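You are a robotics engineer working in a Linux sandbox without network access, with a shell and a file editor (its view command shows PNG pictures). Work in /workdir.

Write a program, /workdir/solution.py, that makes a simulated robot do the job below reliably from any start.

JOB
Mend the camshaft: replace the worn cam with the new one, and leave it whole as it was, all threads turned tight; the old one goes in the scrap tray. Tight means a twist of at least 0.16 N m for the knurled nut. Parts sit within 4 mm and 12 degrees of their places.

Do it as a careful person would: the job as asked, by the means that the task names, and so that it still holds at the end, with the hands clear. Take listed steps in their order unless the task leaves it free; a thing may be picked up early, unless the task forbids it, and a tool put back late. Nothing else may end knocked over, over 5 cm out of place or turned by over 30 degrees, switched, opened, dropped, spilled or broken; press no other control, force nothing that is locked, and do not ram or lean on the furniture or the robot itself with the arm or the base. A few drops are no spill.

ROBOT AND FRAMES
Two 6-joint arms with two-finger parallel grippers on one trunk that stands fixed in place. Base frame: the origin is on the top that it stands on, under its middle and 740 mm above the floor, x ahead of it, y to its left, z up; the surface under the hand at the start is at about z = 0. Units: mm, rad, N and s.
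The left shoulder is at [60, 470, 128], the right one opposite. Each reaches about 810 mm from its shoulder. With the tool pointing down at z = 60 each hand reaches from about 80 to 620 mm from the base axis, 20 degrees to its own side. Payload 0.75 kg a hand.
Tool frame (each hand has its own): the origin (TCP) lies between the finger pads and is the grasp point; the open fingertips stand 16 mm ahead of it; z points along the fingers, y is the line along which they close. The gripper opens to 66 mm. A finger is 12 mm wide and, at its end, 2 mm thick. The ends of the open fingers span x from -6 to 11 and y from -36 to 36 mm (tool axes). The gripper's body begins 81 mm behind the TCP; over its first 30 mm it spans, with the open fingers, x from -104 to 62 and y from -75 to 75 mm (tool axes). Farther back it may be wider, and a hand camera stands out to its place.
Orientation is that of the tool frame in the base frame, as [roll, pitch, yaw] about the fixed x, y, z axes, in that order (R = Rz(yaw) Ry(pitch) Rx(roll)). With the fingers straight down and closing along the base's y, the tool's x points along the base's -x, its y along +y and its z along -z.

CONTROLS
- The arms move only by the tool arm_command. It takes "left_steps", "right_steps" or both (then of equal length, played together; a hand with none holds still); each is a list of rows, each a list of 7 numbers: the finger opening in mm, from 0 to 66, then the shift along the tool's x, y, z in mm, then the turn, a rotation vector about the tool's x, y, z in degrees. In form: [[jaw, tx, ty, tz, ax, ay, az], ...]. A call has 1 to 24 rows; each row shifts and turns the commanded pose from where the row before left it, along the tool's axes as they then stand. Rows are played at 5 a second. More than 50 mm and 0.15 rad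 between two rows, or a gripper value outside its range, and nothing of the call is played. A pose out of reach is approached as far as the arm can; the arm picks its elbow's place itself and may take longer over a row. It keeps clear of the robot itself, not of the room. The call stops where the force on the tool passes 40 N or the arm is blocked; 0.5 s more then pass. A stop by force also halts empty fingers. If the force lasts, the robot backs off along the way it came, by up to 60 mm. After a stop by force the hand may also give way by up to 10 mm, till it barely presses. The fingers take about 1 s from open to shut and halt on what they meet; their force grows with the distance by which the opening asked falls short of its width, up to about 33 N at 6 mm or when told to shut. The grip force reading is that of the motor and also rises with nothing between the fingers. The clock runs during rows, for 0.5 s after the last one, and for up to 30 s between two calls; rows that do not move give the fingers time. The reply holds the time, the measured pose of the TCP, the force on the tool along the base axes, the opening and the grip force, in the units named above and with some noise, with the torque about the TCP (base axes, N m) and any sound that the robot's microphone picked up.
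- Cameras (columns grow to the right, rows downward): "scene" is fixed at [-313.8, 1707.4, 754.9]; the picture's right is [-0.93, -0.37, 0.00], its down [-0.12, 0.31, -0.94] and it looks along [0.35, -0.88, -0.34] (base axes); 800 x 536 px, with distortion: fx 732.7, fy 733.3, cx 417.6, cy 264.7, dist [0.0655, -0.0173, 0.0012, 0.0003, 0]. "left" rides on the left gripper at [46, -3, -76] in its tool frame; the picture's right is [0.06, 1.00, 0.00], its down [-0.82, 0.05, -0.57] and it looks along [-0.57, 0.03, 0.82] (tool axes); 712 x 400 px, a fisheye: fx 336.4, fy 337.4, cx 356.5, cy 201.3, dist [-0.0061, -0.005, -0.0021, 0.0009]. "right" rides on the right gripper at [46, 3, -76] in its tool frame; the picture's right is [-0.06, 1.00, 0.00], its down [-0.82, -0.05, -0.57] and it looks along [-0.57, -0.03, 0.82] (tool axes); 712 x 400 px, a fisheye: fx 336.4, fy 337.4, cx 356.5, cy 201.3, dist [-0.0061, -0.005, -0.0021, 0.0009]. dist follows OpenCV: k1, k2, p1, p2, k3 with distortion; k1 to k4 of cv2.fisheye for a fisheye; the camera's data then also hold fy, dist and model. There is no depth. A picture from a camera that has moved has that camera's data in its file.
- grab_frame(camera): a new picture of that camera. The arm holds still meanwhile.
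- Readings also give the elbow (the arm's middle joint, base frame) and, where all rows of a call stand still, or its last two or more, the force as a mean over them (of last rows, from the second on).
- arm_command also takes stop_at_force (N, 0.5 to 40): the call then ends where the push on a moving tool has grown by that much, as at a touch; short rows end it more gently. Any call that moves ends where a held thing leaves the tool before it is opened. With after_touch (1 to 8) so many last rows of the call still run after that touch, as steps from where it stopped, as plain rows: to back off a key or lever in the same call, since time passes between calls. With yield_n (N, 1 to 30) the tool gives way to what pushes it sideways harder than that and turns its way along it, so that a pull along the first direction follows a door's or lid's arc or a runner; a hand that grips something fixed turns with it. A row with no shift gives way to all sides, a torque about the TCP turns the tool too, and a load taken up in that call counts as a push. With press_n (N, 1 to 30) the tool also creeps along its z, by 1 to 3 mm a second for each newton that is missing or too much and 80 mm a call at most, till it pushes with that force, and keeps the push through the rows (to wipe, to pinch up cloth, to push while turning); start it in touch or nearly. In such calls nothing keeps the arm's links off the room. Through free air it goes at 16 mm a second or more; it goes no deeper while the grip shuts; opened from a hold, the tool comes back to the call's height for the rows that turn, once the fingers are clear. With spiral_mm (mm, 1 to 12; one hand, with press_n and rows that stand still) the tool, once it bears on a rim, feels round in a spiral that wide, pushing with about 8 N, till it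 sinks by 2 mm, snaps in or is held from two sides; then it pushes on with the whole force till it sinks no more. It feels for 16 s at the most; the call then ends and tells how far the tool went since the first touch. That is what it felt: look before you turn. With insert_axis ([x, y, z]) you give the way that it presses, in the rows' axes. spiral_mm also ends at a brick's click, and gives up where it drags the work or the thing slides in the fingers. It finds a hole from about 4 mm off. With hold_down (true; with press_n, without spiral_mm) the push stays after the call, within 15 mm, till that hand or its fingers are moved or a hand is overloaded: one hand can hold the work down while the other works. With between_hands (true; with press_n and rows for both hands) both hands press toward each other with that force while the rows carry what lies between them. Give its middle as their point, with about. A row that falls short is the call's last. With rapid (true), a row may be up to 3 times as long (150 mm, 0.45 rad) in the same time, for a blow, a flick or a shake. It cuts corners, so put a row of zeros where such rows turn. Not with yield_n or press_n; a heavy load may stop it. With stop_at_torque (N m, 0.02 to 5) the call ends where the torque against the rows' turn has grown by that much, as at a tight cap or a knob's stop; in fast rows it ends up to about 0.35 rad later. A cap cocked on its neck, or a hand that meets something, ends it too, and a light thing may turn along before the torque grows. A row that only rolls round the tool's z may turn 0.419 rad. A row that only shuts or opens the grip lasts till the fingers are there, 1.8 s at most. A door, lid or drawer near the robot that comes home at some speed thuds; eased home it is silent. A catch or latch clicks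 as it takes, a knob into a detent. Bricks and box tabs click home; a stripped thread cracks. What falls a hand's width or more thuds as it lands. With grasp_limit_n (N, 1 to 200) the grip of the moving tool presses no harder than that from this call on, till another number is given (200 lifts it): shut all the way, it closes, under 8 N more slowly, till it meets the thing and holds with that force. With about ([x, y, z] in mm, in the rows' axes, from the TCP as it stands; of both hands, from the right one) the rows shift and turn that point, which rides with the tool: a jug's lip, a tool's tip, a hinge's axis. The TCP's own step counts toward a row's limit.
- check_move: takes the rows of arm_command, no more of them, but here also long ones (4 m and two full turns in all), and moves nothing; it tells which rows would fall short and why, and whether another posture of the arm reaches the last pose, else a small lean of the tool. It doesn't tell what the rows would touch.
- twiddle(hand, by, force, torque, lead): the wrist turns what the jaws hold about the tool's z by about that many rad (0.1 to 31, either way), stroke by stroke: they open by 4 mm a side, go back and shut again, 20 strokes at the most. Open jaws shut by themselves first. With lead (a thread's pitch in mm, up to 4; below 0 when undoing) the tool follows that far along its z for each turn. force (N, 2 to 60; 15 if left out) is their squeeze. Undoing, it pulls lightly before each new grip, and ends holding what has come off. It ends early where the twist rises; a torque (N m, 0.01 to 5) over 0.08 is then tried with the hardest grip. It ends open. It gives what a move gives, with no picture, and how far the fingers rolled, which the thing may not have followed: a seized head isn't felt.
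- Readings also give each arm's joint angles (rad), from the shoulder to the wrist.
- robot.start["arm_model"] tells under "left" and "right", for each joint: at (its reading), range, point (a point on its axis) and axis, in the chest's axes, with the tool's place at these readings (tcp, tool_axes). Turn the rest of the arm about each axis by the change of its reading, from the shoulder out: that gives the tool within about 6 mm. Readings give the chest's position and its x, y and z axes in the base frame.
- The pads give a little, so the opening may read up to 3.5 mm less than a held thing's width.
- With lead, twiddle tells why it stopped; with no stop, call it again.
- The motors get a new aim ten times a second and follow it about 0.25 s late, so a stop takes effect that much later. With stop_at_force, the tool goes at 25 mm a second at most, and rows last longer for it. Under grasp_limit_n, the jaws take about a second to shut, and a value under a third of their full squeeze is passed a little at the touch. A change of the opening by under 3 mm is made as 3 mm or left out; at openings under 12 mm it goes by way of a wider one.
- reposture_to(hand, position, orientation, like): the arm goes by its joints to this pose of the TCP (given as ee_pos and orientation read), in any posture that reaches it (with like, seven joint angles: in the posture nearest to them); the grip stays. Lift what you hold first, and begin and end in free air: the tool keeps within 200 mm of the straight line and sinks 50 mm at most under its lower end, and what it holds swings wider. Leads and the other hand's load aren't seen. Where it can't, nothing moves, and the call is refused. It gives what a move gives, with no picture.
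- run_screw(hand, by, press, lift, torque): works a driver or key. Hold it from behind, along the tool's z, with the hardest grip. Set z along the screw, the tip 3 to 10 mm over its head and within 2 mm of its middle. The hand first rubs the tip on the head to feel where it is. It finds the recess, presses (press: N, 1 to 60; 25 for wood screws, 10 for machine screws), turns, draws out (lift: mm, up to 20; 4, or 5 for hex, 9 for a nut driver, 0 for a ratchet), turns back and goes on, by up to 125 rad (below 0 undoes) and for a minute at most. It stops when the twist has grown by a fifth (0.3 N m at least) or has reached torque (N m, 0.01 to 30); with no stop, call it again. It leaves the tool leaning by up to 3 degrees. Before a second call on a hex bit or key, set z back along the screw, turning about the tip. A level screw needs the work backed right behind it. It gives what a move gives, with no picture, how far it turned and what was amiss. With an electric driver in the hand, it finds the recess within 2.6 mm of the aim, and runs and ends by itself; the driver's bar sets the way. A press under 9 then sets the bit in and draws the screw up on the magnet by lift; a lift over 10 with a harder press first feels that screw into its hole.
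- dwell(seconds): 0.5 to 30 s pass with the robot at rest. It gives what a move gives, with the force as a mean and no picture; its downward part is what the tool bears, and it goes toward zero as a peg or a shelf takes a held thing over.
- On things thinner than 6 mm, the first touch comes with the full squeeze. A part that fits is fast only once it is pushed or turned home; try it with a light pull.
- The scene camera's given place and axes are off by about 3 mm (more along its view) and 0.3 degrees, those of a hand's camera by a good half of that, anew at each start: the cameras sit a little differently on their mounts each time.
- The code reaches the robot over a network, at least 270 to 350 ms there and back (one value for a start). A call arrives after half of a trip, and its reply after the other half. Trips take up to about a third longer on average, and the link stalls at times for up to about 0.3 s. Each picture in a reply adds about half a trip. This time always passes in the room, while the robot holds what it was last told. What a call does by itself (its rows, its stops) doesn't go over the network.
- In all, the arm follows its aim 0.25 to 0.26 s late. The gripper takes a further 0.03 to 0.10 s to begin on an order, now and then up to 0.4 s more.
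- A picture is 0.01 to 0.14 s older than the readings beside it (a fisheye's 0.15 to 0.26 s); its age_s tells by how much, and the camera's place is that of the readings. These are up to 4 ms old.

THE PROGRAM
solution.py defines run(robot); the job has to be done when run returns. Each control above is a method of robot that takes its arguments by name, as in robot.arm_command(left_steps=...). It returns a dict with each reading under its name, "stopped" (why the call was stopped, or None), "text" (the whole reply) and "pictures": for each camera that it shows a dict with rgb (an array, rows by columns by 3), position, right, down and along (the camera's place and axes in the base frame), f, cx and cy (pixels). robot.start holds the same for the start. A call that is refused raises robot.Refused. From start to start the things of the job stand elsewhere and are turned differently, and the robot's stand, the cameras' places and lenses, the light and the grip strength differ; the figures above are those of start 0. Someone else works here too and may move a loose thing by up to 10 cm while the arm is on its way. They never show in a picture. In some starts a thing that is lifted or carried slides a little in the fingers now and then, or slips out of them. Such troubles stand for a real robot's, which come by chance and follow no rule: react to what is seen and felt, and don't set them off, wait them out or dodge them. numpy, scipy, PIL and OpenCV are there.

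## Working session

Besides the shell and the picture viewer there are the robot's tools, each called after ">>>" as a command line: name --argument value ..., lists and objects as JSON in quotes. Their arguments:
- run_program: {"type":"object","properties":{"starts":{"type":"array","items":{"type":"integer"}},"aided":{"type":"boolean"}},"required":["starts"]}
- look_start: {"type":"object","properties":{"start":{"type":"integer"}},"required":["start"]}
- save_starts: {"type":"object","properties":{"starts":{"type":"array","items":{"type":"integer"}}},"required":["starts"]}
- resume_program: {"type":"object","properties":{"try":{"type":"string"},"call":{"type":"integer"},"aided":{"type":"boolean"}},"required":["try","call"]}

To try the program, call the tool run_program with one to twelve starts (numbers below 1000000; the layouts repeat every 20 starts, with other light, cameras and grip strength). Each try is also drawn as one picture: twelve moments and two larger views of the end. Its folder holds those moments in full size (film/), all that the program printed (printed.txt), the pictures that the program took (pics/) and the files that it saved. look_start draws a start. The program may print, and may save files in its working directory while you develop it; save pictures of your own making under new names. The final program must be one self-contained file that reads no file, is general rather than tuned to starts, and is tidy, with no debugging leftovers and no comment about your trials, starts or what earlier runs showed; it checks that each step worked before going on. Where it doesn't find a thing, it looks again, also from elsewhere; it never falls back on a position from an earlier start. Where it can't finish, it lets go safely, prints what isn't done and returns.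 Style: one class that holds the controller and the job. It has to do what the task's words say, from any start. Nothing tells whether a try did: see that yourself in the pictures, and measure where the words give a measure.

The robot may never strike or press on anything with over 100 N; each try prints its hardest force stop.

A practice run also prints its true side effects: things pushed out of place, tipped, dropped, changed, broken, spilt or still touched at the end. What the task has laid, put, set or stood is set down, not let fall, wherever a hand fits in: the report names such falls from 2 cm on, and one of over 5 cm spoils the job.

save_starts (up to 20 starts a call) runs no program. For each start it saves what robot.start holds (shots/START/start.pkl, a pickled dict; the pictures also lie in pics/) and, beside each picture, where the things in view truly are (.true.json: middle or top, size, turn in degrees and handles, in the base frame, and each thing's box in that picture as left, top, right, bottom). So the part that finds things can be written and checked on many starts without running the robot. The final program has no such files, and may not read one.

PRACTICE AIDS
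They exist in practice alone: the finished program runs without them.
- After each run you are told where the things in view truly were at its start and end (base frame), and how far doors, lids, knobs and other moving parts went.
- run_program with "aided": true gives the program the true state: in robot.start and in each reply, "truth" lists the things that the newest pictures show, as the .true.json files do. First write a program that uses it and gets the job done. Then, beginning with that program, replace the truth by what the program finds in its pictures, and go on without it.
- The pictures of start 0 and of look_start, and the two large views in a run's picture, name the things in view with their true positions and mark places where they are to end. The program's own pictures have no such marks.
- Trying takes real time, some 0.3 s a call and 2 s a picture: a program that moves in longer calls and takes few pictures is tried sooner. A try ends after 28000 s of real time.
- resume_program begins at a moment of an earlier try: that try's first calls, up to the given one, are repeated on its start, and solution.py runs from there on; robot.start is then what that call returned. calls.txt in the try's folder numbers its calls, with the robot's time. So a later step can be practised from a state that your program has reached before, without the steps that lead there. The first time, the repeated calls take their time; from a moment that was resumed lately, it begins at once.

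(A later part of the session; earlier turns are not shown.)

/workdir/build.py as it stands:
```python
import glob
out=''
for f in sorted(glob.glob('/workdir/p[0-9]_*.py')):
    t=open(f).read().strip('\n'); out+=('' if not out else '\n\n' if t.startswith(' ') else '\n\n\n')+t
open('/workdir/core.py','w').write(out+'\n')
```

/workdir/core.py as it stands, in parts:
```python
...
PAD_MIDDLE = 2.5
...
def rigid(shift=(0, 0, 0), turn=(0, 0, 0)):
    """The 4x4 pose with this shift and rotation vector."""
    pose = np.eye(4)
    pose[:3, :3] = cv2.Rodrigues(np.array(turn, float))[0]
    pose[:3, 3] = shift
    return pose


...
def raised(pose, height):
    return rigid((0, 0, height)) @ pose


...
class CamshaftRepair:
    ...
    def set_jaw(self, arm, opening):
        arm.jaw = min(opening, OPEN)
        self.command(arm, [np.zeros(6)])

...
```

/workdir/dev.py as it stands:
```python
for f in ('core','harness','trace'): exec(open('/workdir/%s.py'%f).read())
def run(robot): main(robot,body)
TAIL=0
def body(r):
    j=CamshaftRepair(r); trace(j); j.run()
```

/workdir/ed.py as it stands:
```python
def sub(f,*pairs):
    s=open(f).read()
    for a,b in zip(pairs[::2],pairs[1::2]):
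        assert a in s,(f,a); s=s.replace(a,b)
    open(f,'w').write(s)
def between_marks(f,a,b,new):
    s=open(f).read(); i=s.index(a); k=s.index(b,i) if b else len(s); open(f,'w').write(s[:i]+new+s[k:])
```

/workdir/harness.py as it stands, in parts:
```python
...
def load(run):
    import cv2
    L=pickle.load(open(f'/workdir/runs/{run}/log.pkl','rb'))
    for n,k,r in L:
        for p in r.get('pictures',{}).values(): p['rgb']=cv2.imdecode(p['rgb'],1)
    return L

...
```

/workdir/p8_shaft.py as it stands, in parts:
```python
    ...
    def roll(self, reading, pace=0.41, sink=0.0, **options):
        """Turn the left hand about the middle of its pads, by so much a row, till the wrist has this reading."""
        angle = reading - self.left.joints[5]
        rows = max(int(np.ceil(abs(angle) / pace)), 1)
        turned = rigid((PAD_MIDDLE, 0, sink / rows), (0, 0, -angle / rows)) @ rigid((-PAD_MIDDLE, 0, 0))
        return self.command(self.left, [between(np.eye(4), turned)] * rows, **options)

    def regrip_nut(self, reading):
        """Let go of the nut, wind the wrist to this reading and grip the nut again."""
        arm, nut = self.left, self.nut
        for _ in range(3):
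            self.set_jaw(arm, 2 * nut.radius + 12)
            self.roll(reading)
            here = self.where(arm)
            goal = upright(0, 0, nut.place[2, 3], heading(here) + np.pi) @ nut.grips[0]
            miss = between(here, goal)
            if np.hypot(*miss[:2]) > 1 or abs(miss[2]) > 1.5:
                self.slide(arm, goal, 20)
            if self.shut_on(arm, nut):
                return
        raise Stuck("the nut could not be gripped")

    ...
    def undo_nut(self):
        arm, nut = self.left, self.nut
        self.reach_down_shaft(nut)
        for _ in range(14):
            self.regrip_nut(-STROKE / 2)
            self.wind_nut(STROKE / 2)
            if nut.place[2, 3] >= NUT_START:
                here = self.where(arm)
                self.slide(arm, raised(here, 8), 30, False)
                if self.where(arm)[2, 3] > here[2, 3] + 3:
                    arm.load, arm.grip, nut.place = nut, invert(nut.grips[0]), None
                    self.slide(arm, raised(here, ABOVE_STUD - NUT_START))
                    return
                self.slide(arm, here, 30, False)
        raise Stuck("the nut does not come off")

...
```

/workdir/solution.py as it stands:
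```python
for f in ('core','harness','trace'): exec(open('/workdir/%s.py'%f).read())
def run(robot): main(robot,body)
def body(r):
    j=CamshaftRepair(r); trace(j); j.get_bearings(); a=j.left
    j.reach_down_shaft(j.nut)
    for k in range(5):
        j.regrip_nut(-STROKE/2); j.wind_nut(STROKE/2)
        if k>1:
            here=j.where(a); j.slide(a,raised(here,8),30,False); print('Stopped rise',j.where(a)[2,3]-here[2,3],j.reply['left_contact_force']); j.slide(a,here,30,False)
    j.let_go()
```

```bash
cd /workdir && tail -32 runs/023_start23/out.txt | cut -c1-150; python3 - <<'E'
from harness import load
L=load('023_start23')
for i,(n,k,r) in enumerate(L):
    if 33<i<60: print(i,len(k.get('left_steps',[])),r['left_ee_pos'],r['left_contact_force'],r['left_width'],r['left_joint angles'][-1],[ (t['name'],t['yaw']) for t in r.get('truth',[]) if 'yellow' in t['name']])
E
```

```text
#30 49s reach_down_shaft nut
#30 49s   face_shaft (-22 0 220.5 0)
#30     travel left (-22 0 220.5 0) -> None [ 0.7 -0.9 -0.4][ 0.   0.1 -0.2]
#32     sight_housing view -> True  fit 133 0.91 [-0.2 -0.1  0.8][ 0.  -0.1 -0.2]
#32   slide left (2 0 210.5 0) -> True [ 0.1  0.5 -0.8][0.1 0.  0. ] F[-1 -1  3]
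#33   slide left (2 0 190.5 0) 100 -> True [ 0.3 -0.  -1.6][ 0.2 -0.1 -0.1] F[ 0 -1  4]
#34   slide left (2 0 176.5 0) 40 False -> True [ 0.3 -0.2 -2. ][ 0.2 -0.1 -0.2] F[ 0 -1  4]
#35 regrip_nut -2.8 -> None 
#39 roll 2.8 -> True q6 2.78 T -0.03 (-0 3 177.8 82)
#40 regrip_nut -2.8 -> None 
#44 roll 2.8 -> True q6 2.78 T -0.02 (-0 2 179.4 82)
#45 regrip_nut -2.8 -> None 
#49 roll 2.8 -> True q6 2.79 T -0.04 (-1 2 179.7 83)
#50 slide left (-1 2 187.7 83) 30 False -> True [-1.3 -0.1  6. ][-0.1 -0.5 -0.4] F[  0   3 -22]
Stopped rise 1.997996686291657 [-0.3, 3.3, -21.7]
#51 slide left (-1 2 179.7 83) 30 False -> True [-1.3 -0.  -1.9][-0.1 -0.5 -0.2] F[ 1 -4  8]
#52 regrip_nut -2.8 -> None 
#56 roll 2.8 -> True q6 2.78 T -0.05 (-1 2 181.1 82)
#57 slide left (-1 2 189.1 82) 30 False -> True [-1.1 -0.2  5.6][-0.1 -0.6 -0.1] F[ -1   4 -22]
Stopped rise 2.3935088597614254 [-0.6, 3.9, -22.1]
#58 slide left (-1 2 181.1 82) 30 False -> True [-1.1 -0.2 -2.4][-0.1 -0.6 -0.1] F[ 2 -4  7]
#59 regrip_nut -2.8 -> None 
#63 roll 2.8 -> True q6 2.78 T -0.04 (-0 2 182.5 82)
#64 slide left (-0 2 190.5 82) 30 False -> True [-0.6 -0.3  6.5][-0.2 -0.6 -0.1] F[  0   1 -21]
Stopped rise 1.4992393316722712 [-0.5, 1.4, -20.8]
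#65 slide left (-0 2 182.5 82) 30 False -> True [-0.7 -0.3 -1.5][ 0.1 -0.1 -0. ] F[ 2 -7  4]
#66 131s let_go 
#66   set_jaw left 66.0 -> None w 66.1
#67 133s   leave_shaft 
#67     slide left (-0 3 206.0 82) 100 -> True [-0.8  0.3  0.5][-0.  -0.2 -0.3] F[ 0  0 -5]
#68 134s   retire left
#68     travel left (115 384 331.0 -28) -> None [ 0.4 -0.3  0.8][-0.3 -0.3 -0.3]
34 4 [150.9, 87.6, 178.5] [-0.2, -1.1, 3.6] 44.1 1.344 [('yellow cam', -30.0)]
35 1 [151.0, 87.7, 178.3] [-0.8, 0.1, 1.9] 46.9 1.344 [('yellow cam', -30.0)]
36 11 [147.8, 88.6, 170.9] [0.9, -7.4, 1.0] 46.9 -2.794 [('yellow cam', -35.0)]
37 4 [147.4, 90.0, 175.3] [1.2, -4.7, -1.4] 46.9 -2.793 [('yellow cam', -35.0)]
38 1 [146.5, 89.7, 176.5] [1.7, -6.4, -0.5] 33.2 -2.787 [('yellow cam', -35.0)]
39 14 [148.4, 90.5, 177.8] [0.7, -5.5, 1.7] 32.5 2.775 [('yellow cam', -35.0)]
40 1 [148.4, 90.5, 177.8] [1.3, -2.6, -0.6] 46.5 2.789 [('yellow cam', -35.0)]
41 14 [146.0, 88.7, 178.4] [0.9, -5.1, 0.3] 46.5 -2.784 [('yellow cam', -35.0)]
42 3 [147.0, 89.1, 178.3] [1.5, -6.8, 2.7] 46.5 -2.787 [('yellow cam', -35.0)]
43 1 [146.7, 89.1, 178.2] [0.0, -6.7, 2.3] 33.2 -2.789 [('yellow cam', -35.0)]
44 14 [148.4, 89.7, 179.4] [-0.4, -3.9, 3.6] 33.2 2.782 [('yellow cam', -35.0)]
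45 1 [149.3, 90.0, 179.2] [1.3, -5.7, 1.9] 46.2 2.793 [('yellow cam', -35.0)]
46 14 [147.7, 88.8, 177.4] [0.1, -5.9, 0.2] 46.2 -2.784 [('yellow cam', -35.0)]
47 3 [147.6, 89.1, 177.5] [0.5, -4.6, -1.5] 46.2 -2.787 [('yellow cam', -35.0)]
48 1 [147.1, 88.9, 178.3] [1.7, -7.5, -0.5] 32.9 -2.786 [('yellow cam', -35.0)]
49 14 [148.2, 89.3, 179.7] [1.5, -7.3, 0.9] 32.9 2.794 [('yellow cam', -35.0)]
50 4 [148.5, 90.6, 181.7] [-0.3, 3.3, -21.7] 32.5 2.798 [('yellow cam', -35.0)]
51 3 [148.4, 90.6, 181.6] [0.7, -3.8, 7.6] 32.5 2.798 [('yellow cam', -35.0)]
52 1 [148.7, 89.6, 180.6] [2.4, -5.1, 2.2] 46.5 2.794 [('yellow cam', -35.0)]
53 14 [144.7, 88.0, 178.1] [0.9, -6.8, 1.7] 46.5 -2.786 [('yellow cam', -35.0)]
54 3 [147.5, 89.1, 178.6] [0.6, -6.3, -0.9] 46.5 -2.796 [('yellow cam', -35.0)]
55 1 [146.9, 89.0, 179.8] [1.1, -8.8, -0.6] 32.9 -2.796 [('yellow cam', -35.0)]
56 14 [148.2, 89.6, 181.1] [2.0, -10.8, 2.1] 32.9 2.784 [('yellow cam', -35.0)]
57 4 [148.6, 90.7, 183.5] [-0.6, 3.9, -22.1] 32.5 2.786 [('yellow cam', -35.0)]
58 3 [148.6, 90.7, 183.5] [1.9, -3.7, 6.7] 32.5 2.786 [('yellow cam', -35.0)]
59 1 [148.7, 89.7, 182.0] [2.3, -4.5, 2.8] 46.5 2.786 [('yellow cam', -35.0)]
```

```bash
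cd /workdir && python3 - <<'E'
from ed import *
sub('p8_shaft.py',
'''        """Turn the left hand about the middle of its pads, by so much a row, till the wrist has this reading."""
        angle = reading - self.left.joints[5]
''','''        """Turn the left hand, by so much a row, till the wrist has this reading: if shut, about the middle of its pads."""
        angle, pivot = reading - self.left.joints[5], 0 if self.left.jaw else PAD_MIDDLE
''',
'rigid((PAD_MIDDLE, 0, sink / rows), (0, 0, -angle / rows)) @ rigid((-PAD_MIDDLE, 0, 0))','rigid((pivot, 0, sink / rows), (0, 0, -angle / rows)) @ rigid((-pivot, 0, 0))',
'self.set_jaw(arm, 2 * nut.radius + 12)','self.set_jaw(arm, 2 * nut.radius + 14)',
'raised(here, 8), 30','raised(here, 10), 30','here[2, 3] + 3:','here[2, 3] + 4.5:')
E
python3 build.py; cp dev.py solution.py
```

```text
(no output)
```

>>> run_program --starts '[23,24,25,26,27,28,29,30,31,32]' --aided true

```text
start 23: the program ran to its end; ended at 639 s after 314 calls; force stops 0; side effects: none; picture: runs/024_start23/film.png
truly, at the start (base frame, mm): blue cam middle [141.0, 90.0, 65.0], turned -90.0 degrees; cam spacer middle [145.0, 90.0, 76.0], turned -90.0 degrees; white cam middle [147.0, 93.0, 86.0], turned 150.0 degrees; cam spacer middle [145.0, 90.0, 97.0], turned -90.0 degrees; new cam middle [208.0, -44.0, 6.0], turned -105.0 degrees; cam spacer middle [145.0, 90.0, 117.0], turned -90.0 degrees; green cam middle [143.0, 93.0, 128.0], turned -150.0 degrees; cam spacer middle [145.0, 90.0, 138.0], turned -90.0 degrees; yellow cam middle [143.0, 87.0, 149.0], turned -30.0 degrees; knurled nut middle [145.0, 90.0, 165.0], turned -90.0 degrees; worn cam middle [147.0, 87.0, 107.0], turned 30.0 degrees; scrap tray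 top [155.0, -231.0, 4.0], turned -22.0 degrees; cam switch housing middle [157.0, 90.0, 85.0], turned -90.0 degrees; timing chart middle [365.0, 450.0, 133.0], turned -99.0 degrees; scrap tray middle [155.0, -231.0, 18.0], turned -22.0 degrees
truly, at the end (base frame, mm): blue cam middle [140.0, 91.0, 65.0], turned -90.0 degrees; cam spacer middle [144.0, 91.0, 76.0], turned -90.0 degrees; white cam middle [146.0, 94.0, 86.0], turned 150.0 degrees; cam spacer middle [144.0, 91.0, 97.0], turned -90.0 degrees; new cam middle [146.0, 88.0, 107.0], turned 30.0 degrees; cam spacer middle [144.0, 91.0, 118.0], turned -90.0 degrees; green cam middle [142.0, 95.0, 128.0], turned -149.0 degrees; cam spacer middle [-52.0, 194.0, 16.0], turned 63.0 degrees; yellow cam middle [25.0, 244.0, 6.0], turned 149.0 degrees; knurled nut middle [114.0, 257.0, 9.0], turned 116.0 degrees; worn cam middle [158.0, -229.0, 10.0], turned 130.0 degrees; scrap tray top [155.0, -231.0, 4.0], turned -22.0 degrees; timing chart middle [365.0, 450.0, 133.0], turned -99.0 degrees; scrap tray middle [155.0, -231.0, 18.0], turned -22.0 degrees
#255 DROPPED in slide (-196 100 56.9 -120) 509.6
Stopped: the upper spacer cannot be found. Not done: fit the upper spacer, fit the yellow cam, tighten the nut.

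start 24: the program ran to its end; ended at 714 s after 354 calls; force stops 0; side effects: none; picture: runs/024_start24/film.png
truly, at the start (base frame, mm): blue cam middle [191.0, 90.0, 65.0], turned -90.0 degrees; white cam middle [197.0, 94.0, 86.0], turned 150.0 degrees; new cam middle [40.0, -145.0, 6.0], turned -8.0 degrees; green cam middle [193.0, 94.0, 128.0], turned -150.0 degrees; yellow cam middle [193.0, 87.0, 149.0], turned -30.0 degrees; knurled nut middle [195.0, 90.0, 165.0], turned -90.0 degrees; worn cam middle [197.0, 87.0, 107.0], turned 30.0 degrees; scrap tray top [371.0, -232.0, 4.0], turned -75.0 degrees; timing chart middle [437.0, 343.0, 133.0], turned -92.0 degrees; cam switch housing middle [207.0, 90.0, 85.0], turned -90.0 degrees; scrap tray middle [371.0, -232.0, 18.0], turned -75.0 degrees
truly, at the end (base frame, mm): blue cam middle [190.0, 91.0, 65.0], turned -90.0 degrees; white cam middle [196.0, 94.0, 86.0], turned 150.0 degrees; new cam middle [196.0, 88.0, 107.0], turned 30.0 degrees; green cam middle [192.0, 95.0, 128.0], turned -150.0 degrees; yellow cam middle [192.0, 88.0, 149.0], turned -32.0 degrees; knurled nut middle [194.0, 91.0, 163.0], turned 160.0 degrees; worn cam middle [377.0, -231.0, 10.0], turned 102.0 degrees; scrap tray top [370.0, -232.0, 4.0], turned -75.0 degrees; timing chart middle [437.0, 343.0, 133.0], turned -92.0 degrees; scrap tray middle [370.0, -232.0, 18.0], turned -75.0 degrees

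start 25: the program ran to its end; ended at 730 s after 345 calls; force stops 0; side effects: none; picture: runs/024_start25/film.png
truly, at the start (base frame, mm): blue cam middle [241.0, -10.0, 65.0], turned -90.0 degrees; cam spacer middle [245.0, -10.0, 76.0], turned -90.0 degrees; white cam middle [247.0, -6.0, 86.0], turned 150.0 degrees; cam spacer middle [245.0, -10.0, 97.0], turned -90.0 degrees; new cam middle [190.0, -198.0, 6.0], turned -7.0 degrees; cam spacer middle [245.0, -10.0, 117.0], turned -90.0 degrees; green cam middle [243.0, -6.0, 128.0], turned -150.0 degrees; cam spacer middle [245.0, -10.0, 138.0], turned -90.0 degrees; yellow cam middle [243.0, -13.0, 149.0], turned -30.0 degrees; knurled nut middle [245.0, -10.0, 165.0], turned -90.0 degrees; worn cam middle [247.0, -13.0, 107.0], turned 30.0 degrees; scrap tray top [366.0, -218.0, 4.0], turned -122.0 degrees; scrap tray middle [366.0, -218.0, 18.0], turned -122.0 degrees; timing chart middle [494.0, 265.0, 133.0], turned -93.0 degrees; cam switch housing middle [257.0, -10.0, 85.0], turned -90.0 degrees
truly, at the end (base frame, mm): blue cam middle [241.0, -10.0, 65.0], turned -90.0 degrees; cam spacer middle [245.0, -10.0, 76.0], turned -90.0 degrees; white cam middle [247.0, -6.0, 86.0], turned 150.0 degrees; cam spacer middle [245.0, -10.0, 97.0], turned -90.0 degrees; new cam middle [247.0, -13.0, 107.0], turned 32.0 degrees; cam spacer middle [245.0, -10.0, 117.0], turned -90.0 degrees; green cam middle [243.0, -6.0, 128.0], turned -149.0 degrees; cam spacer middle [245.0, -10.0, 138.0], turned -99.0 degrees; yellow cam middle [243.0, -13.0, 149.0], turned -31.0 degrees; knurled nut middle [245.0, -10.0, 165.0], turned 161.0 degrees; worn cam middle [370.0, -216.0, 10.0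], turned 60.0 degrees; scrap tray top [366.0, -218.0, 4.0], turned -122.0 degrees; timing chart middle [494.0, 265.0, 133.0], turned -93.0 degrees; scrap tray middle [366.0, -218.0, 18.0], turned -122.0 degrees

start 26: the program ran to its end; ended at 736 s after 357 calls; force stops 0; side effects: none; picture: runs/024_start26/film.png
truly, at the start (base frame, mm): blue cam middle [291.0, 90.0, 65.0], turned -90.0 degrees; cam spacer middle [295.0, 90.0, 76.0], turned -90.0 degrees; white cam middle [297.0, 93.0, 86.0], turned 150.0 degrees; cam spacer middle [295.0, 90.0, 97.0], turned -90.0 degrees; new cam middle [156.0, -110.0, 6.0], turned -67.0 degrees; cam spacer middle [295.0, 90.0, 117.0], turned -90.0 degrees; green cam middle [293.0, 93.0, 128.0], turned -150.0 degrees; cam spacer middle [295.0, 90.0, 138.0], turned -90.0 degrees; yellow cam middle [293.0, 87.0, 149.0], turned -30.0 degrees; knurled nut middle [295.0, 90.0, 165.0], turned -90.0 degrees; worn cam middle [297.0, 87.0, 107.0], turned 30.0 degrees; scrap tray top [456.0, -100.0, 4.0], turned -77.0 degrees; cam switch housing middle [307.0, 90.0, 85.0], turned -90.0 degrees; timing chart middle [457.0, 429.0, 133.0], turned -76.0 degrees; scrap tray middle [456.0, -100.0, 18.0], turned -77.0 degrees
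truly, at the end (base frame, mm): blue cam middle [290.0, 92.0, 65.0], turned -90.0 degrees; cam spacer middle [294.0, 92.0, 76.0], turned -90.0 degrees; white cam middle [296.0, 95.0, 86.0], turned 150.0 degrees; cam spacer middle [294.0, 92.0, 97.0], turned -91.0 degrees; new cam middle [295.0, 88.0, 107.0], turned 30.0 degrees; cam spacer middle [293.0, 92.0, 117.0], turned -88.0 degrees; green cam middle [291.0, 95.0, 128.0], turned -150.0 degrees; cam spacer middle [293.0, 92.0, 138.0], turned 150.0 degrees; yellow cam middle [291.0, 88.0, 149.0], turned -31.0 degrees; knurled nut middle [211.0, 218.0, 17.0], turned -163.0 degrees; worn cam middle [461.0, -99.0, 10.0], turned 140.0 degrees; scrap tray top [456.0, -101.0, 4.0], turned -77.0 degrees; timing chart middle [457.0, 429.0, 133.0], turned -76.0 degrees
#80 DROPPED in slide (-91 150 39.3 -60) 173.2
Stopped: neither hand can get at the nut. Not done: tighten the nut.

start 27: the program ran to its end; ended at 360 s after 179 calls; force stops 0; side effects: none; picture: runs/024_start27/film.png
truly, at the start (base frame, mm): blue cam middle [291.0, 90.0, 65.0], turned -90.0 degrees; cam spacer middle [295.0, 90.0, 76.0], turned -90.0 degrees; white cam middle [297.0, 93.0, 86.0], turned 150.0 degrees; cam spacer middle [295.0, 90.0, 97.0], turned -90.0 degrees; new cam middle [391.0, -35.0, 6.0], turned -90.0 degrees; cam spacer middle [295.0, 90.0, 117.0], turned -90.0 degrees; green cam middle [293.0, 93.0, 128.0], turned -150.0 degrees; cam spacer middle [295.0, 90.0, 138.0], turned -90.0 degrees; yellow cam middle [293.0, 87.0, 149.0], turned -30.0 degrees; knurled nut middle [295.0, 90.0, 165.0], turned -90.0 degrees; worn cam middle [297.0, 87.0, 107.0], turned 30.0 degrees; scrap tray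 top [351.0, -221.0, 4.0], turned -106.0 degrees; cam switch housing middle [307.0, 90.0, 85.0], turned -90.0 degrees; scrap tray middle [351.0, -221.0, 18.0], turned -106.0 degrees
truly, at the end (base frame, mm): blue cam middle [290.0, 91.0, 65.0], turned -90.0 degrees; cam spacer middle [294.0, 91.0, 76.0], turned -90.0 degrees; white cam middle [296.0, 94.0, 86.0], turned 150.0 degrees; cam spacer middle [294.0, 91.0, 97.0], turned -90.0 degrees; new cam middle [391.0, -35.0, 6.0], turned -90.0 degrees; cam spacer middle [99.0, 256.0, 5.0], turned 179.0 degrees; green cam middle [276.0, 271.0, 6.0], turned -120.0 degrees; cam spacer middle [129.0, 182.0, 5.0], turned -180.0 degrees; yellow cam middle [186.0, 317.0, 6.0], turned -122.0 degrees; knurled nut middle [204.0, 240.0, 9.0], turned 144.0 degrees; worn cam middle [366.0, -232.0, 10.0], turned 129.0 degrees; timing chart middle [540.0, 404.0, 133.0], turned -94.0 degrees; scrap tray middle [351.0, -221.0, 18.0], turned -106.0 degrees
Stopped: neither hand can get at the new cam. Not done: fit the new cam, fit the lower spacer, fit the green cam, fit the upper spacer, fit the yellow cam, tighten the nut.

start 28: the program ran to its end; ended at 742 s after 367 calls; force stops 0; side effects: none; picture: runs/024_start28/film.png
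truly, at the start (base frame, mm): blue cam middle [141.0, 40.0, 65.0], turned -90.0 degrees; white cam middle [147.0, 44.0, 86.0], turned 150.0 degrees; new cam middle [142.0, -124.0, 6.0], turned 80.0 degrees; green cam middle [143.0, 44.0, 128.0], turned -150.0 degrees; cam spacer middle [145.0, 40.0, 138.0], turned -90.0 degrees; yellow cam middle [143.0, 37.0, 149.0], turned -30.0 degrees; knurled nut middle [145.0, 40.0, 165.0], turned -90.0 degrees; worn cam middle [147.0, 37.0, 107.0], turned 30.0 degrees; scrap tray top [312.0, -246.0, 4.0], turned -88.0 degrees; timing chart middle [293.0, 411.0, 133.0], turned -93.0 degrees; scrap tray middle [312.0, -246.0, 18.0], turned -88.0 degrees; cam switch housing middle [157.0, 40.0, 85.0], turned -90.0 degrees
truly, at the end (base frame, mm): blue cam middle [140.0, 42.0, 65.0], turned -91.0 degrees; cam spacer middle [144.0, 42.0, 76.0], turned -91.0 degrees; white cam middle [146.0, 45.0, 86.0], turned 149.0 degrees; new cam middle [146.0, 39.0, 107.0], turned 30.0 degrees; green cam middle [142.0, 45.0, 128.0], turned -150.0 degrees; yellow cam middle [142.0, 38.0, 149.0], turned -32.0 degrees; knurled nut middle [144.0, 42.0, 163.0], turned 163.0 degrees; worn cam middle [319.0, -248.0, 10.0], turned 90.0 degrees; scrap tray top [312.0, -246.0, 4.0], turned -88.0 degrees; timing chart middle [293.0, 411.0, 133.0], turned -93.0 degrees; scrap tray middle [312.0, -246.0, 18.0], turned -88.0 degrees
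#105 DROPPED in slide (3 0 205.3 0) 221.4

start 29: the program ran to its end; ended at 678 s after 337 calls; force stops 0; side effects: none; picture: runs/024_start29/film.png
truly, at the start (base frame, mm): blue cam middle [291.0, 90.0, 65.0], turned -90.0 degrees; white cam middle [297.0, 93.0, 86.0], turned 150.0 degrees; new cam middle [95.0, -140.0, 6.0], turned 40.0 degrees; green cam middle [293.0, 93.0, 128.0], turned -150.0 degrees; yellow cam middle [293.0, 87.0, 149.0], turned -30.0 degrees; knurled nut middle [295.0, 90.0, 165.0], turned -90.0 degrees; worn cam middle [297.0, 87.0, 107.0], turned 30.0 degrees; scrap tray top [349.0, -173.0, 4.0], turned -79.0 degrees; cam switch housing middle [307.0, 90.0, 85.0], turned -90.0 degrees; scrap tray middle [349.0, -173.0, 18.0], turned -79.0 degrees; timing chart middle [498.0, 413.0, 133.0], turned -93.0 degrees
truly, at the end (base frame, mm): blue cam middle [290.0, 91.0, 65.0], turned -90.0 degrees; white cam middle [296.0, 95.0, 86.0], turned 150.0 degrees; new cam middle [296.0, 88.0, 107.0], turned 30.0 degrees; green cam middle [292.0, 95.0, 128.0], turned -149.0 degrees; yellow cam middle [292.0, 88.0, 149.0], turned -31.0 degrees; knurled nut middle [294.0, 91.0, 165.0], turned -172.0 degrees; worn cam middle [354.0, -171.0, 10.0], turned 129.0 degrees; scrap tray top [349.0, -173.0, 4.0], turned -79.0 degrees; timing chart middle [498.0, 413.0, 133.0], turned -93.0 degrees; scrap tray middle [349.0, -173.0, 18.0], turned -79.0 degrees

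start 30: the program ran to its end; ended at 707 s after 349 calls; force stops 0; side effects: none; picture: runs/024_start30/film.png
truly, at the start (base frame, mm): blue cam middle [241.0, 90.0, 65.0], turned -90.0 degrees; white cam middle [247.0, 93.0, 86.0], turned 150.0 degrees; new cam middle [386.0, -98.0, 6.0], turned 2.0 degrees; green cam middle [243.0, 93.0, 128.0], turned -150.0 degrees; yellow cam middle [243.0, 87.0, 149.0], turned -30.0 degrees; knurled nut middle [245.0, 90.0, 165.0], turned -90.0 degrees; worn cam middle [247.0, 87.0, 107.0], turned 30.0 degrees; scrap tray top [417.0, -235.0, 4.0], turned -60.0 degrees; cam switch housing middle [257.0, 90.0, 85.0], turned -90.0 degrees; timing chart middle [415.0, 418.0, 133.0], turned -101.0 degrees; scrap tray middle [417.0, -235.0, 18.0], turned -60.0 degrees
truly, at the end (base frame, mm): blue cam middle [240.0, 91.0, 65.0], turned -90.0 degrees; white cam middle [246.0, 94.0, 86.0], turned 150.0 degrees; new cam middle [246.0, 88.0, 107.0], turned 30.0 degrees; green cam middle [242.0, 95.0, 128.0], turned -149.0 degrees; yellow cam middle [242.0, 87.0, 149.0], turned -32.0 degrees; knurled nut middle [244.0, 91.0, 163.0], turned 153.0 degrees; worn cam middle [423.0, -238.0, 10.0], turned 86.0 degrees; scrap tray top [417.0, -236.0, 4.0], turned -60.0 degrees; timing chart middle [415.0, 418.0, 133.0], turned -101.0 degrees; scrap tray middle [417.0, -236.0, 18.0], turned -60.0 degrees

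start 31: the program ran to its end; ended at 693 s after 341 calls; force stops 0; side effects: none; picture: runs/024_start31/film.png
truly, at the start (base frame, mm): blue cam middle [241.0, 90.0, 65.0], turned -90.0 degrees; cam spacer middle [245.0, 90.0, 76.0], turned -90.0 degrees; white cam middle [247.0, 93.0, 86.0], turned 150.0 degrees; cam spacer middle [245.0, 90.0, 97.0], turned -90.0 degrees; new cam middle [155.0, -82.0, 6.0], turned -75.0 degrees; cam spacer middle [245.0, 90.0, 117.0], turned -90.0 degrees; green cam middle [243.0, 93.0, 128.0], turned -150.0 degrees; cam spacer middle [245.0, 90.0, 138.0], turned -90.0 degrees; yellow cam middle [243.0, 87.0, 149.0], turned -30.0 degrees; knurled nut middle [245.0, 90.0, 165.0], turned -90.0 degrees; worn cam middle [247.0, 87.0, 107.0], turned 30.0 degrees; scrap tray top [423.0, -234.0, 4.0], turned -125.0 degrees; cam switch housing middle [257.0, 90.0, 85.0], turned -90.0 degrees; scrap tray middle [423.0, -234.0, 18.0], turned -125.0 degrees
truly, at the end (base frame, mm): blue cam middle [239.0, 92.0, 65.0], turned -91.0 degrees; cam spacer middle [243.0, 92.0, 76.0], turned -91.0 degrees; white cam middle [245.0, 96.0, 86.0], turned 149.0 degrees; cam spacer middle [243.0, 92.0, 97.0], turned -91.0 degrees; new cam middle [245.0, 89.0, 107.0], turned 30.0 degrees; cam spacer middle [243.0, 93.0, 118.0], turned -159.0 degrees; green cam middle [241.0, 96.0, 128.0], turned -150.0 degrees; cam spacer middle [243.0, 93.0, 139.0], turned -91.0 degrees; yellow cam middle [241.0, 89.0, 149.0], turned -32.0 degrees; knurled nut middle [243.0, 92.0, 163.0], turned -159.0 degrees; worn cam middle [423.0, -238.0, 10.0], turned 21.0 degrees; scrap tray top [420.0, -237.0, 4.0], turned -125.0 degrees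; timing chart middle [484.0, 448.0, 133.0], turned -87.0 degrees; scrap tray middle [420.0, -237.0, 18.0], turned -125.0 degrees

start 32: the program ran to its end; ended at 688 s after 340 calls; force stops 0; side effects: none; picture: runs/024_start32/film.png
truly, at the start (base frame, mm): blue cam middle [191.0, 90.0, 65.0], turned -90.0 degrees; cam spacer middle [195.0, 90.0, 76.0], turned -90.0 degrees; white cam middle [197.0, 93.0, 86.0], turned 150.0 degrees; cam spacer middle [195.0, 90.0, 97.0], turned -90.0 degrees; new cam middle [149.0, -64.0, 6.0], turned -11.0 degrees; cam spacer middle [195.0, 90.0, 117.0], turned -90.0 degrees; green cam middle [193.0, 93.0, 128.0], turned -150.0 degrees; cam spacer middle [195.0, 90.0, 138.0], turned -90.0 degrees; yellow cam middle [193.0, 87.0, 149.0], turned -30.0 degrees; knurled nut middle [195.0, 90.0, 165.0], turned -90.0 degrees; worn cam middle [197.0, 87.0, 107.0], turned 30.0 degrees; scrap tray top [211.0, -242.0, 4.0], turned -78.0 degrees; timing chart middle [462.0, 318.0, 133.0], turned -87.0 degrees; cam switch housing middle [207.0, 90.0, 85.0], turned -90.0 degrees; scrap tray middle [211.0, -242.0, 18.0], turned -78.0 degrees
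truly, at the end (base frame, mm): blue cam middle [190.0, 91.0, 65.0], turned -90.0 degrees; cam spacer middle [194.0, 91.0, 76.0], turned -90.0 degrees; white cam middle [196.0, 94.0, 86.0], turned 150.0 degrees; cam spacer middle [194.0, 91.0, 97.0], turned -90.0 degrees; new cam middle [196.0, 88.0, 107.0], turned 30.0 degrees; cam spacer middle [194.0, 91.0, 118.0], turned -90.0 degrees; green cam middle [192.0, 94.0, 128.0], turned -150.0 degrees; cam spacer middle [194.0, 91.0, 139.0], turned -91.0 degrees; yellow cam middle [192.0, 87.0, 149.0], turned -32.0 degrees; knurled nut middle [194.0, 91.0, 163.0], turned 150.0 degrees; worn cam middle [222.0, -236.0, 10.0], turned 101.0 degrees; scrap tray top [209.0, -239.0, 4.0], turned -78.0 degrees; timing chart middle [462.0, 318.0, 133.0], turned -87.0 degrees; scrap tray middle [209.0, -239.0, 18.0], turned -78.0 degrees
```

```bash
cd /workdir && cat > nutlog.py <<'E'
import sys
from harness import load
for run in sys.argv[1:]:
    L=load(run); print(run)
    last=max(i for i,(n,k,r) in enumerate(L) if 'stop_at_torque' in k); first=min(i for i,(n,k,r) in enumerate(L) if 'stop_at_torque' in k)
    for i in range(first-8,last+5):
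        n,k,r=L[i]
        if n!='arm_command' or (k['left_steps'][0][0]>0 and i>first and i<last): continue
        print(i,len(k['left_steps']),k['left_steps'][0][0],r['left_ee_pos'][2],r['left_contact_force'],r['left_torque'][2],r['left_width'],r['left_joint angles'][-1],[(t['centre'][2],t['yaw']) for t in r.get('truth',[]) if 'nut' in t['name'] or 'yellow' in t['name']],(r['stopped'] or '')[:40],[v for kk,v in r.items() if 'heard' in kk])
E
python3 nutlog.py 024_start24 024_start25
```

```text
024_start24
296 4 66.0 209.5 [-3.0, 7.0, -2.2] 0.04 66.0 1.246 [(149.0, -31.0), (172.0, -148.0)]  []
297 3 44.0 197.9 [3.0, -9.0, 2.6] -0.04 43.9 1.248 [(149.0, -31.0), (172.0, -148.0)]  []
298 4 44.0 185.6 [-0.4, -1.2, 2.1] -0.01 43.9 1.246 [(149.0, -31.0), (172.0, -148.0)]  []
299 1 48.0 185.4 [-0.2, 2.3, -0.2] 0.05 48.0 1.246 [(149.0, -31.0), (172.0, -148.0)]  []
300 4 48.0 185.2 [0.3, -2.9, 2.3] -0.01 48.0 2.796 [(149.0, -31.0), (172.0, -148.0)]  []
301 3 48.0 185.9 [3.8, -8.5, 0.8] -0.03 48.0 2.801 [(149.0, -31.0), (172.0, -148.0)]  []
302 1 0.0 185.9 [3.1, -9.0, 0.4] -0.02 33.1 2.803 [(149.0, -31.0), (172.0, -147.0)]  []
303 14 0.0 185.4 [3.1, -7.3, 2.0] 0.04 33.1 -2.786 [(149.0, -31.0), (171.0, -107.0)]  []
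307 1 0.0 184.8 [-3.4, 6.6, 0.3] 0.01 32.4 2.784 [(149.0, -31.0), (171.0, -107.0)]  []
308 14 0.0 183.4 [-0.2, -0.3, 7.1] 0.04 32.4 -2.791 [(149.0, -31.0), (170.0, -67.0)]  []
312 1 0.0 183.6 [3.3, -10.5, 0.4] -0.05 33.1 2.787 [(149.0, -31.0), (170.0, -67.0)]  []
313 14 0.0 182.7 [2.0, -6.3, 2.2] 0.02 33.1 -2.789 [(149.0, -31.0), (169.0, -28.0)]  []
317 1 0.0 183.4 [-0.5, 2.6, 2.2] 0.01 33.1 2.787 [(149.0, -31.0), (169.0, -28.0)]  []
318 14 0.0 182.0 [0.6, -0.5, 7.2] 0.05 33.1 -2.786 [(149.0, -31.0), (168.0, 14.0)]  []
322 1 0.0 180.3 [2.1, -5.7, -0.5] 0.02 32.4 2.782 [(149.0, -31.0), (168.0, 14.0)]  []
323 14 0.0 179.3 [2.7, -8.2, 2.9] 0.02 32.4 -2.782 [(149.0, -31.0), (166.0, 54.0)]  []
327 1 0.0 181.3 [-1.6, 2.5, 0.3] 0.0 33.1 2.793 [(149.0, -31.0), (166.0, 54.0)]  []
328 24 0.0 180.8 [-3.7, 5.8, 0.3] 0.08 33.1 -0.555 [(149.0, -31.0), (166.0, -138.0)]  []
329 16 0.0 180.2 [0.7, -2.7, 2.6] 0.02 33.1 -2.789 [(149.0, -31.0), (165.0, 94.0)]  []
333 1 0.0 180.6 [2.4, -5.9, 1.5] 0.01 33.1 2.793 [(149.0, -31.0), (165.0, 94.0)]  []
334 24 0.0 180.3 [-0.8, 3.6, 0.0] 0.05 33.1 -0.557 [(149.0, -31.0), (165.0, -97.0)]  []
335 16 0.0 180.0 [3.6, -7.5, 3.4] 0.04 33.1 -2.787 [(149.0, -31.0), (164.0, 135.0)]  []
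339 1 0.0 179.8 [0.0, -3.7, 0.2] 0.03 32.4 2.794 [(149.0, -31.0), (164.0, 135.0)]  []
340 24 0.0 179.4 [-0.2, 0.4, -2.4] 0.06 32.2 -0.555 [(149.0, -31.0), (164.0, -58.0)]  []
341 16 0.0 178.9 [1.7, -3.1, -0.3] 0.15 32.2 -2.779 [(149.0, -32.0), (163.0, 175.0)]  []
345 1 0.0 181.8 [-1.5, 2.5, -0.4] 0.01 33.1 2.791 [(149.0, -32.0), (163.0, 174.0)]  []
346 24 0.0 181.8 [1.1, -1.1, 1.9] -0.23 33.1 2.615 [(149.0, -32.0), (163.0, 164.0)] stopped in row 3 (left hand): the torque []
348 1 0.0 181.8 [-0.6, 1.4, -0.4] 0.28 33.1 2.599 [(149.0, -32.0), (163.0, 163.0)]  []
349 1 0.0 181.8 [-1.2, 1.7, -0.2] 0.34 33.1 2.553 [(149.0, -32.0), (163.0, 161.0)]  []
350 1 66.0 181.9 [-0.1, 0.8, 0.5] 0.01 66.0 2.515 [(149.0, -32.0), (163.0, 160.0)]  []
024_start25
298 4 66.0 210.4 [-4.3, 11.4, -5.2] 0.0 65.9 1.189 [(149.0, -31.0), (172.0, -144.0)]  []
299 3 44.0 196.0 [7.3, -15.0, 4.4] -0.02 44.1 1.19 [(149.0, -31.0), (172.0, -144.0)]  []
300 4 44.0 181.0 [5.5, -14.2, 3.5] 0.0 44.1 1.183 [(149.0, -31.0), (172.0, -144.0)]  []
301 1 48.0 181.4 [4.6, -13.2, 1.2] 0.02 48.0 1.183 [(149.0, -31.0), (172.0, -144.0)]  []
302 4 48.0 181.8 [3.2, -8.8, 1.0] -0.01 48.0 2.796 [(149.0, -31.0), (172.0, -144.0)]  []
303 3 48.0 180.8 [6.3, -13.9, 2.4] 0.02 48.0 2.801 [(149.0, -31.0), (172.0, -144.0)]  []
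304 1 0.0 181.1 [2.7, -7.5, 0.5] 0.02 33.1 2.803 [(149.0, -31.0), (172.0, -144.0)]  []
305 14 0.0 180.6 [4.7, -12.4, 4.0] 0.05 33.1 -2.791 [(149.0, -31.0), (171.0, -104.0)]  []
309 1 0.0 184.4 [1.0, -5.6, 6.8] 0.03 32.4 2.787 [(149.0, -31.0), (171.0, -104.0)]  []
310 14 0.0 182.9 [3.6, -9.5, 9.5] 0.07 32.4 -2.793 [(149.0, -31.0), (170.0, -63.0)]  []
313 1 0.0 180.7 [-2.0, 5.7, 0.6] 0.01 33.1 2.791 [(149.0, -31.0), (170.0, -63.0)]  []
314 14 0.0 179.6 [1.1, -3.7, 4.9] 0.03 33.1 -2.784 [(149.0, -31.0), (169.0, -23.0)]  []
318 1 0.0 180.5 [1.8, -2.8, -2.0] 0.04 33.1 2.791 [(149.0, -31.0), (169.0, -23.0)]  []
319 14 0.0 179.8 [6.5, -13.3, -0.2] 0.07 33.1 -2.786 [(149.0, -31.0), (168.0, 19.0)]  []
323 1 0.0 181.4 [-2.6, 3.4, 1.6] 0.0 32.4 2.798 [(149.0, -31.0), (168.0, 19.0)]  []
324 14 0.0 180.3 [0.9, -3.4, 7.9] 0.02 32.4 -2.786 [(149.0, -31.0), (167.0, 58.0)]  []
328 1 0.0 177.9 [1.2, -4.7, -0.2] 0.04 33.1 2.791 [(149.0, -31.0), (167.0, 59.0)]  []
329 24 0.0 177.6 [-0.1, -1.4, -0.5] 0.05 33.1 -0.553 [(149.0, -31.0), (166.0, -133.0)]  []
330 16 0.0 177.2 [4.4, -13.7, 2.7] 0.04 33.1 -2.794 [(149.0, -31.0), (166.0, 99.0)]  []
334 1 0.0 176.9 [-1.4, 3.3, 2.2] -0.01 33.1 2.794 [(149.0, -31.0), (166.0, 99.0)]  []
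335 24 0.0 176.2 [-6.1, 15.5, 0.1] 0.02 32.8 -0.552 [(149.0, -31.0), (165.0, -92.0)]  []
336 16 0.0 175.8 [2.2, -6.8, 5.5] -0.24 32.4 -2.47 [(149.0, -31.0), (165.0, 165.0)] stopped in row 15 (left hand): the torqu []
338 1 0.0 175.8 [-3.2, 9.1, -7.5] 0.25 32.4 -2.484 [(149.0, -31.0), (165.0, 164.0)]  []
339 1 0.0 175.8 [-3.3, 7.3, -7.6] 0.33 32.4 -2.529 [(149.0, -31.0), (165.0, 161.0)]  []
340 1 66.0 176.9 [-1.7, 6.0, -3.3] -0.04 65.9 -2.564 [(149.0, -31.0), (165.0, 161.0)]  []
```

```bash
cd /workdir && cat > nut2.py <<'E'
import sys,numpy as np
from harness import load
def T(r,n): return next((t for t in r.get('truth',[]) if n in t['name']),None)
for run in sys.argv[1:]:
    L=load(run)
    I=[i for i,(n,k,r) in enumerate(L) if 'stop_at_torque' in k]
    if not I: continue
    tot=0; zs=[]
    for i in range(I[0],I[-1]+5):
        n,k,r=L[i]
        if n=='arm_command' and k['left_steps'][0][0]==0:
            tot+=L[i-1][2]['left_joint angles'][-1]-r['left_joint angles'][-1]
            if 'stop_at_torque' in k: zs.append('%.2f:%d/%d(%.2f)'%(tot/2/np.pi,T(r,'nut')['centre'][2],T(r,'yellow')['yaw'],r['left_torque'][2]))
    a=T(L[I[0]-1][2],'nut'); 
    put=max(i for i in range(I[0]) if L[i][1].get('left_steps',[[0]])[0][0]==46)
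    print(run,'yaw0',a['yaw'],'end',T(L[I[-1]+4][2],'nut')['yaw'],'turns %.2f'%(tot/2/np.pi),'put F',L[put-1][2]['left_contact_force'],'grip F',L[I[0]-1][2]['left_contact_force'],L[I[0]][2]['left_contact_force'],'\n   ',' '.join(zs))
print(T(L[0][2],'nut'),T(L[0][2],'yellow'))
E
python3 nut2.py 022_start20 022_start21 022_start22 024_start25 024_start29 024_start24 024_start28 024_start30 024_start31 024_start32
```

```text
022_start20 yaw0 -158.0 end -116.0 turns 6.88 put F [-0.5, 1.4, -0.7] grip F [-0.4, 1.4, 0.3] [-1.5, 2.8, 1.3] 
    0.89:174/-30(0.01) 1.78:171/-30(-0.01) 2.67:170/-30(0.02) 3.56:169/-30(0.02) 4.44:168/-30(0.04) 4.98:167/-30(0.03) 5.33:166/-30(0.06) 5.86:166/-30(0.09) 6.22:165/-30(0.07) 6.75:165/-30(0.05) 6.87:165/-30(-0.24)
022_start21 yaw0 -145.0 end -156.0 turns 6.04 put F [-1.5, 6.8, -3.1] grip F [-0.2, 0.8, 0.9] [0.6, -2.7, -0.6] 
    0.89:171/-31(0.07) 1.78:170/-31(0.03) 2.66:169/-31(0.04) 3.55:168/-31(0.03) 4.44:167/-31(0.05) 4.97:166/-31(0.02) 5.33:165/-31(0.03) 5.86:165/-31(0.07) 6.03:165/-31(-0.27)
022_start22 yaw0 -154.0 end -167.0 turns 6.04 put F [4.3, -6.4, 2.6] grip F [-0.8, 2.5, 0.8] [4.0, -6.2, 1.3] 
    0.89:171/-31(0.02) 1.78:170/-31(0.00) 2.67:169/-31(0.03) 3.56:168/-31(0.06) 4.45:167/-31(0.08) 4.98:166/-31(0.00) 5.34:165/-31(0.03) 5.86:165/-31(0.07) 6.04:165/-31(-0.31)
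024_start25 yaw0 -144.0 end 161.0 turns 6.18 put F [4.3, -13.8, 3.2] grip F [2.7, -7.5, 0.5] [4.7, -12.4, 4.0] 
    0.89:171/-31(0.05) 1.78:170/-31(0.07) 2.67:169/-31(0.03) 3.55:168/-31(0.07) 4.44:167/-31(0.02) 4.97:166/-31(0.05) 5.33:166/-31(0.04) 5.86:165/-31(0.02) 6.17:165/-31(-0.24)
024_start29 yaw0 -155.0 end -172.0 turns 6.05 put F [1.2, -2.3, 0.1] grip F [6.0, -6.9, -0.3] [4.4, -5.8, 0.9] 
    0.89:171/-31(0.07) 1.78:170/-31(0.00) 2.67:169/-31(0.02) 3.56:168/-31(0.02) 4.45:167/-31(0.00) 4.98:166/-31(0.06) 5.34:165/-31(0.01) 5.87:165/-31(0.06) 6.05:165/-31(-0.31)
024_start24 yaw0 -147.0 end 160.0 turns 7.14 put F [0.6, -3.8, 2.4] grip F [3.1, -9.0, 0.4] [3.1, -7.3, 2.0] 
    0.89:171/-31(0.04) 1.78:170/-31(0.04) 2.66:169/-31(0.02) 3.55:168/-31(0.05) 4.44:166/-31(0.02) 4.97:166/-31(0.08) 5.33:165/-31(0.02) 5.86:165/-31(0.05) 6.22:164/-31(0.04) 6.75:164/-31(0.06) 7.10:163/-32(0.15) 7.13:163/-32(-0.23)
024_start28 yaw0 -146.0 end 168.0 turns 7.15 put F [0.5, -2.9, 1.9] grip F [3.4, -10.1, -0.1] [1.9, -7.6, 1.8] 
    0.89:171/-32(0.09) 1.78:170/-32(0.02) 2.67:169/-32(0.01) 3.55:168/-32(0.01) 4.44:166/-32(0.01) 4.97:166/-32(0.03) 5.33:165/-32(0.03) 5.86:165/-32(0.07) 6.22:164/-32(0.03) 6.75:164/-32(0.07) 7.10:163/-32(0.11) 7.13:163/-32(-0.12)
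024_start30 yaw0 -158.0 end 153.0 turns 7.16 put F [1.1, -1.8, -0.3] grip F [4.7, -8.8, 2.1] [4.4, -8.1, 3.6] 
    0.89:171/-31(0.03) 1.78:170/-31(0.01) 2.66:169/-31(0.07) 3.55:168/-31(0.04) 4.44:167/-31(0.02) 4.97:166/-31(0.04) 5.33:165/-31(0.05) 5.86:165/-31(0.07) 6.21:164/-31(0.03) 6.75:164/-31(0.04) 7.10:163/-31(0.11) 7.16:163/-32(-0.24)
024_start31 yaw0 -157.0 end -159.0 turns 8.01 put F [-1.1, 3.0, -2.5] grip F [2.6, -6.0, 0.4] [3.0, -3.0, -4.0] 
    0.89:172/-31(0.00) 1.77:171/-31(0.04) 2.66:170/-31(0.05) 3.55:169/-31(0.06) 4.44:168/-31(0.06) 4.97:167/-31(0.00) 5.33:166/-31(0.03) 5.86:166/-31(0.05) 6.22:165/-31(0.04) 6.75:165/-32(0.00) 7.10:164/-32(0.05) 7.63:164/-32(0.04) 7.99:163/-32(0.18) 8.00:163/-32(-0.06)
024_start32 yaw0 -158.0 end 150.0 turns 7.15 put F [-0.5, 2.0, 0.9] grip F [3.3, -8.0, 2.2] [4.0, -7.3, 2.0] 
    0.89:171/-32(0.04) 1.78:170/-32(0.03) 2.66:169/-32(0.00) 3.55:168/-32(0.00) 4.44:166/-32(0.04) 4.97:166/-32(0.06) 5.33:165/-32(0.03) 5.86:165/-32(0.04) 6.22:164/-32(0.03) 6.75:164/-32(0.03) 7.10:163/-32(0.13) 7.13:163/-32(-0.18)
{'name': 'knurled nut', 'centre': [195.0, 90.0, 165.0], 'size': [34.0, 34.0, 17.0], 'yaw': -90.0, 'tilt': 0, 'foot_top_z': [156.0, 173.0]} {'name': 'yellow cam', 'centre': [193.0, 87.0, 149.0], 'size': [46.0, 54.0, 11.0], 'yaw': -30.0, 'tilt': 0, 'foot_top_z': [143.0, 154.0]}
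```

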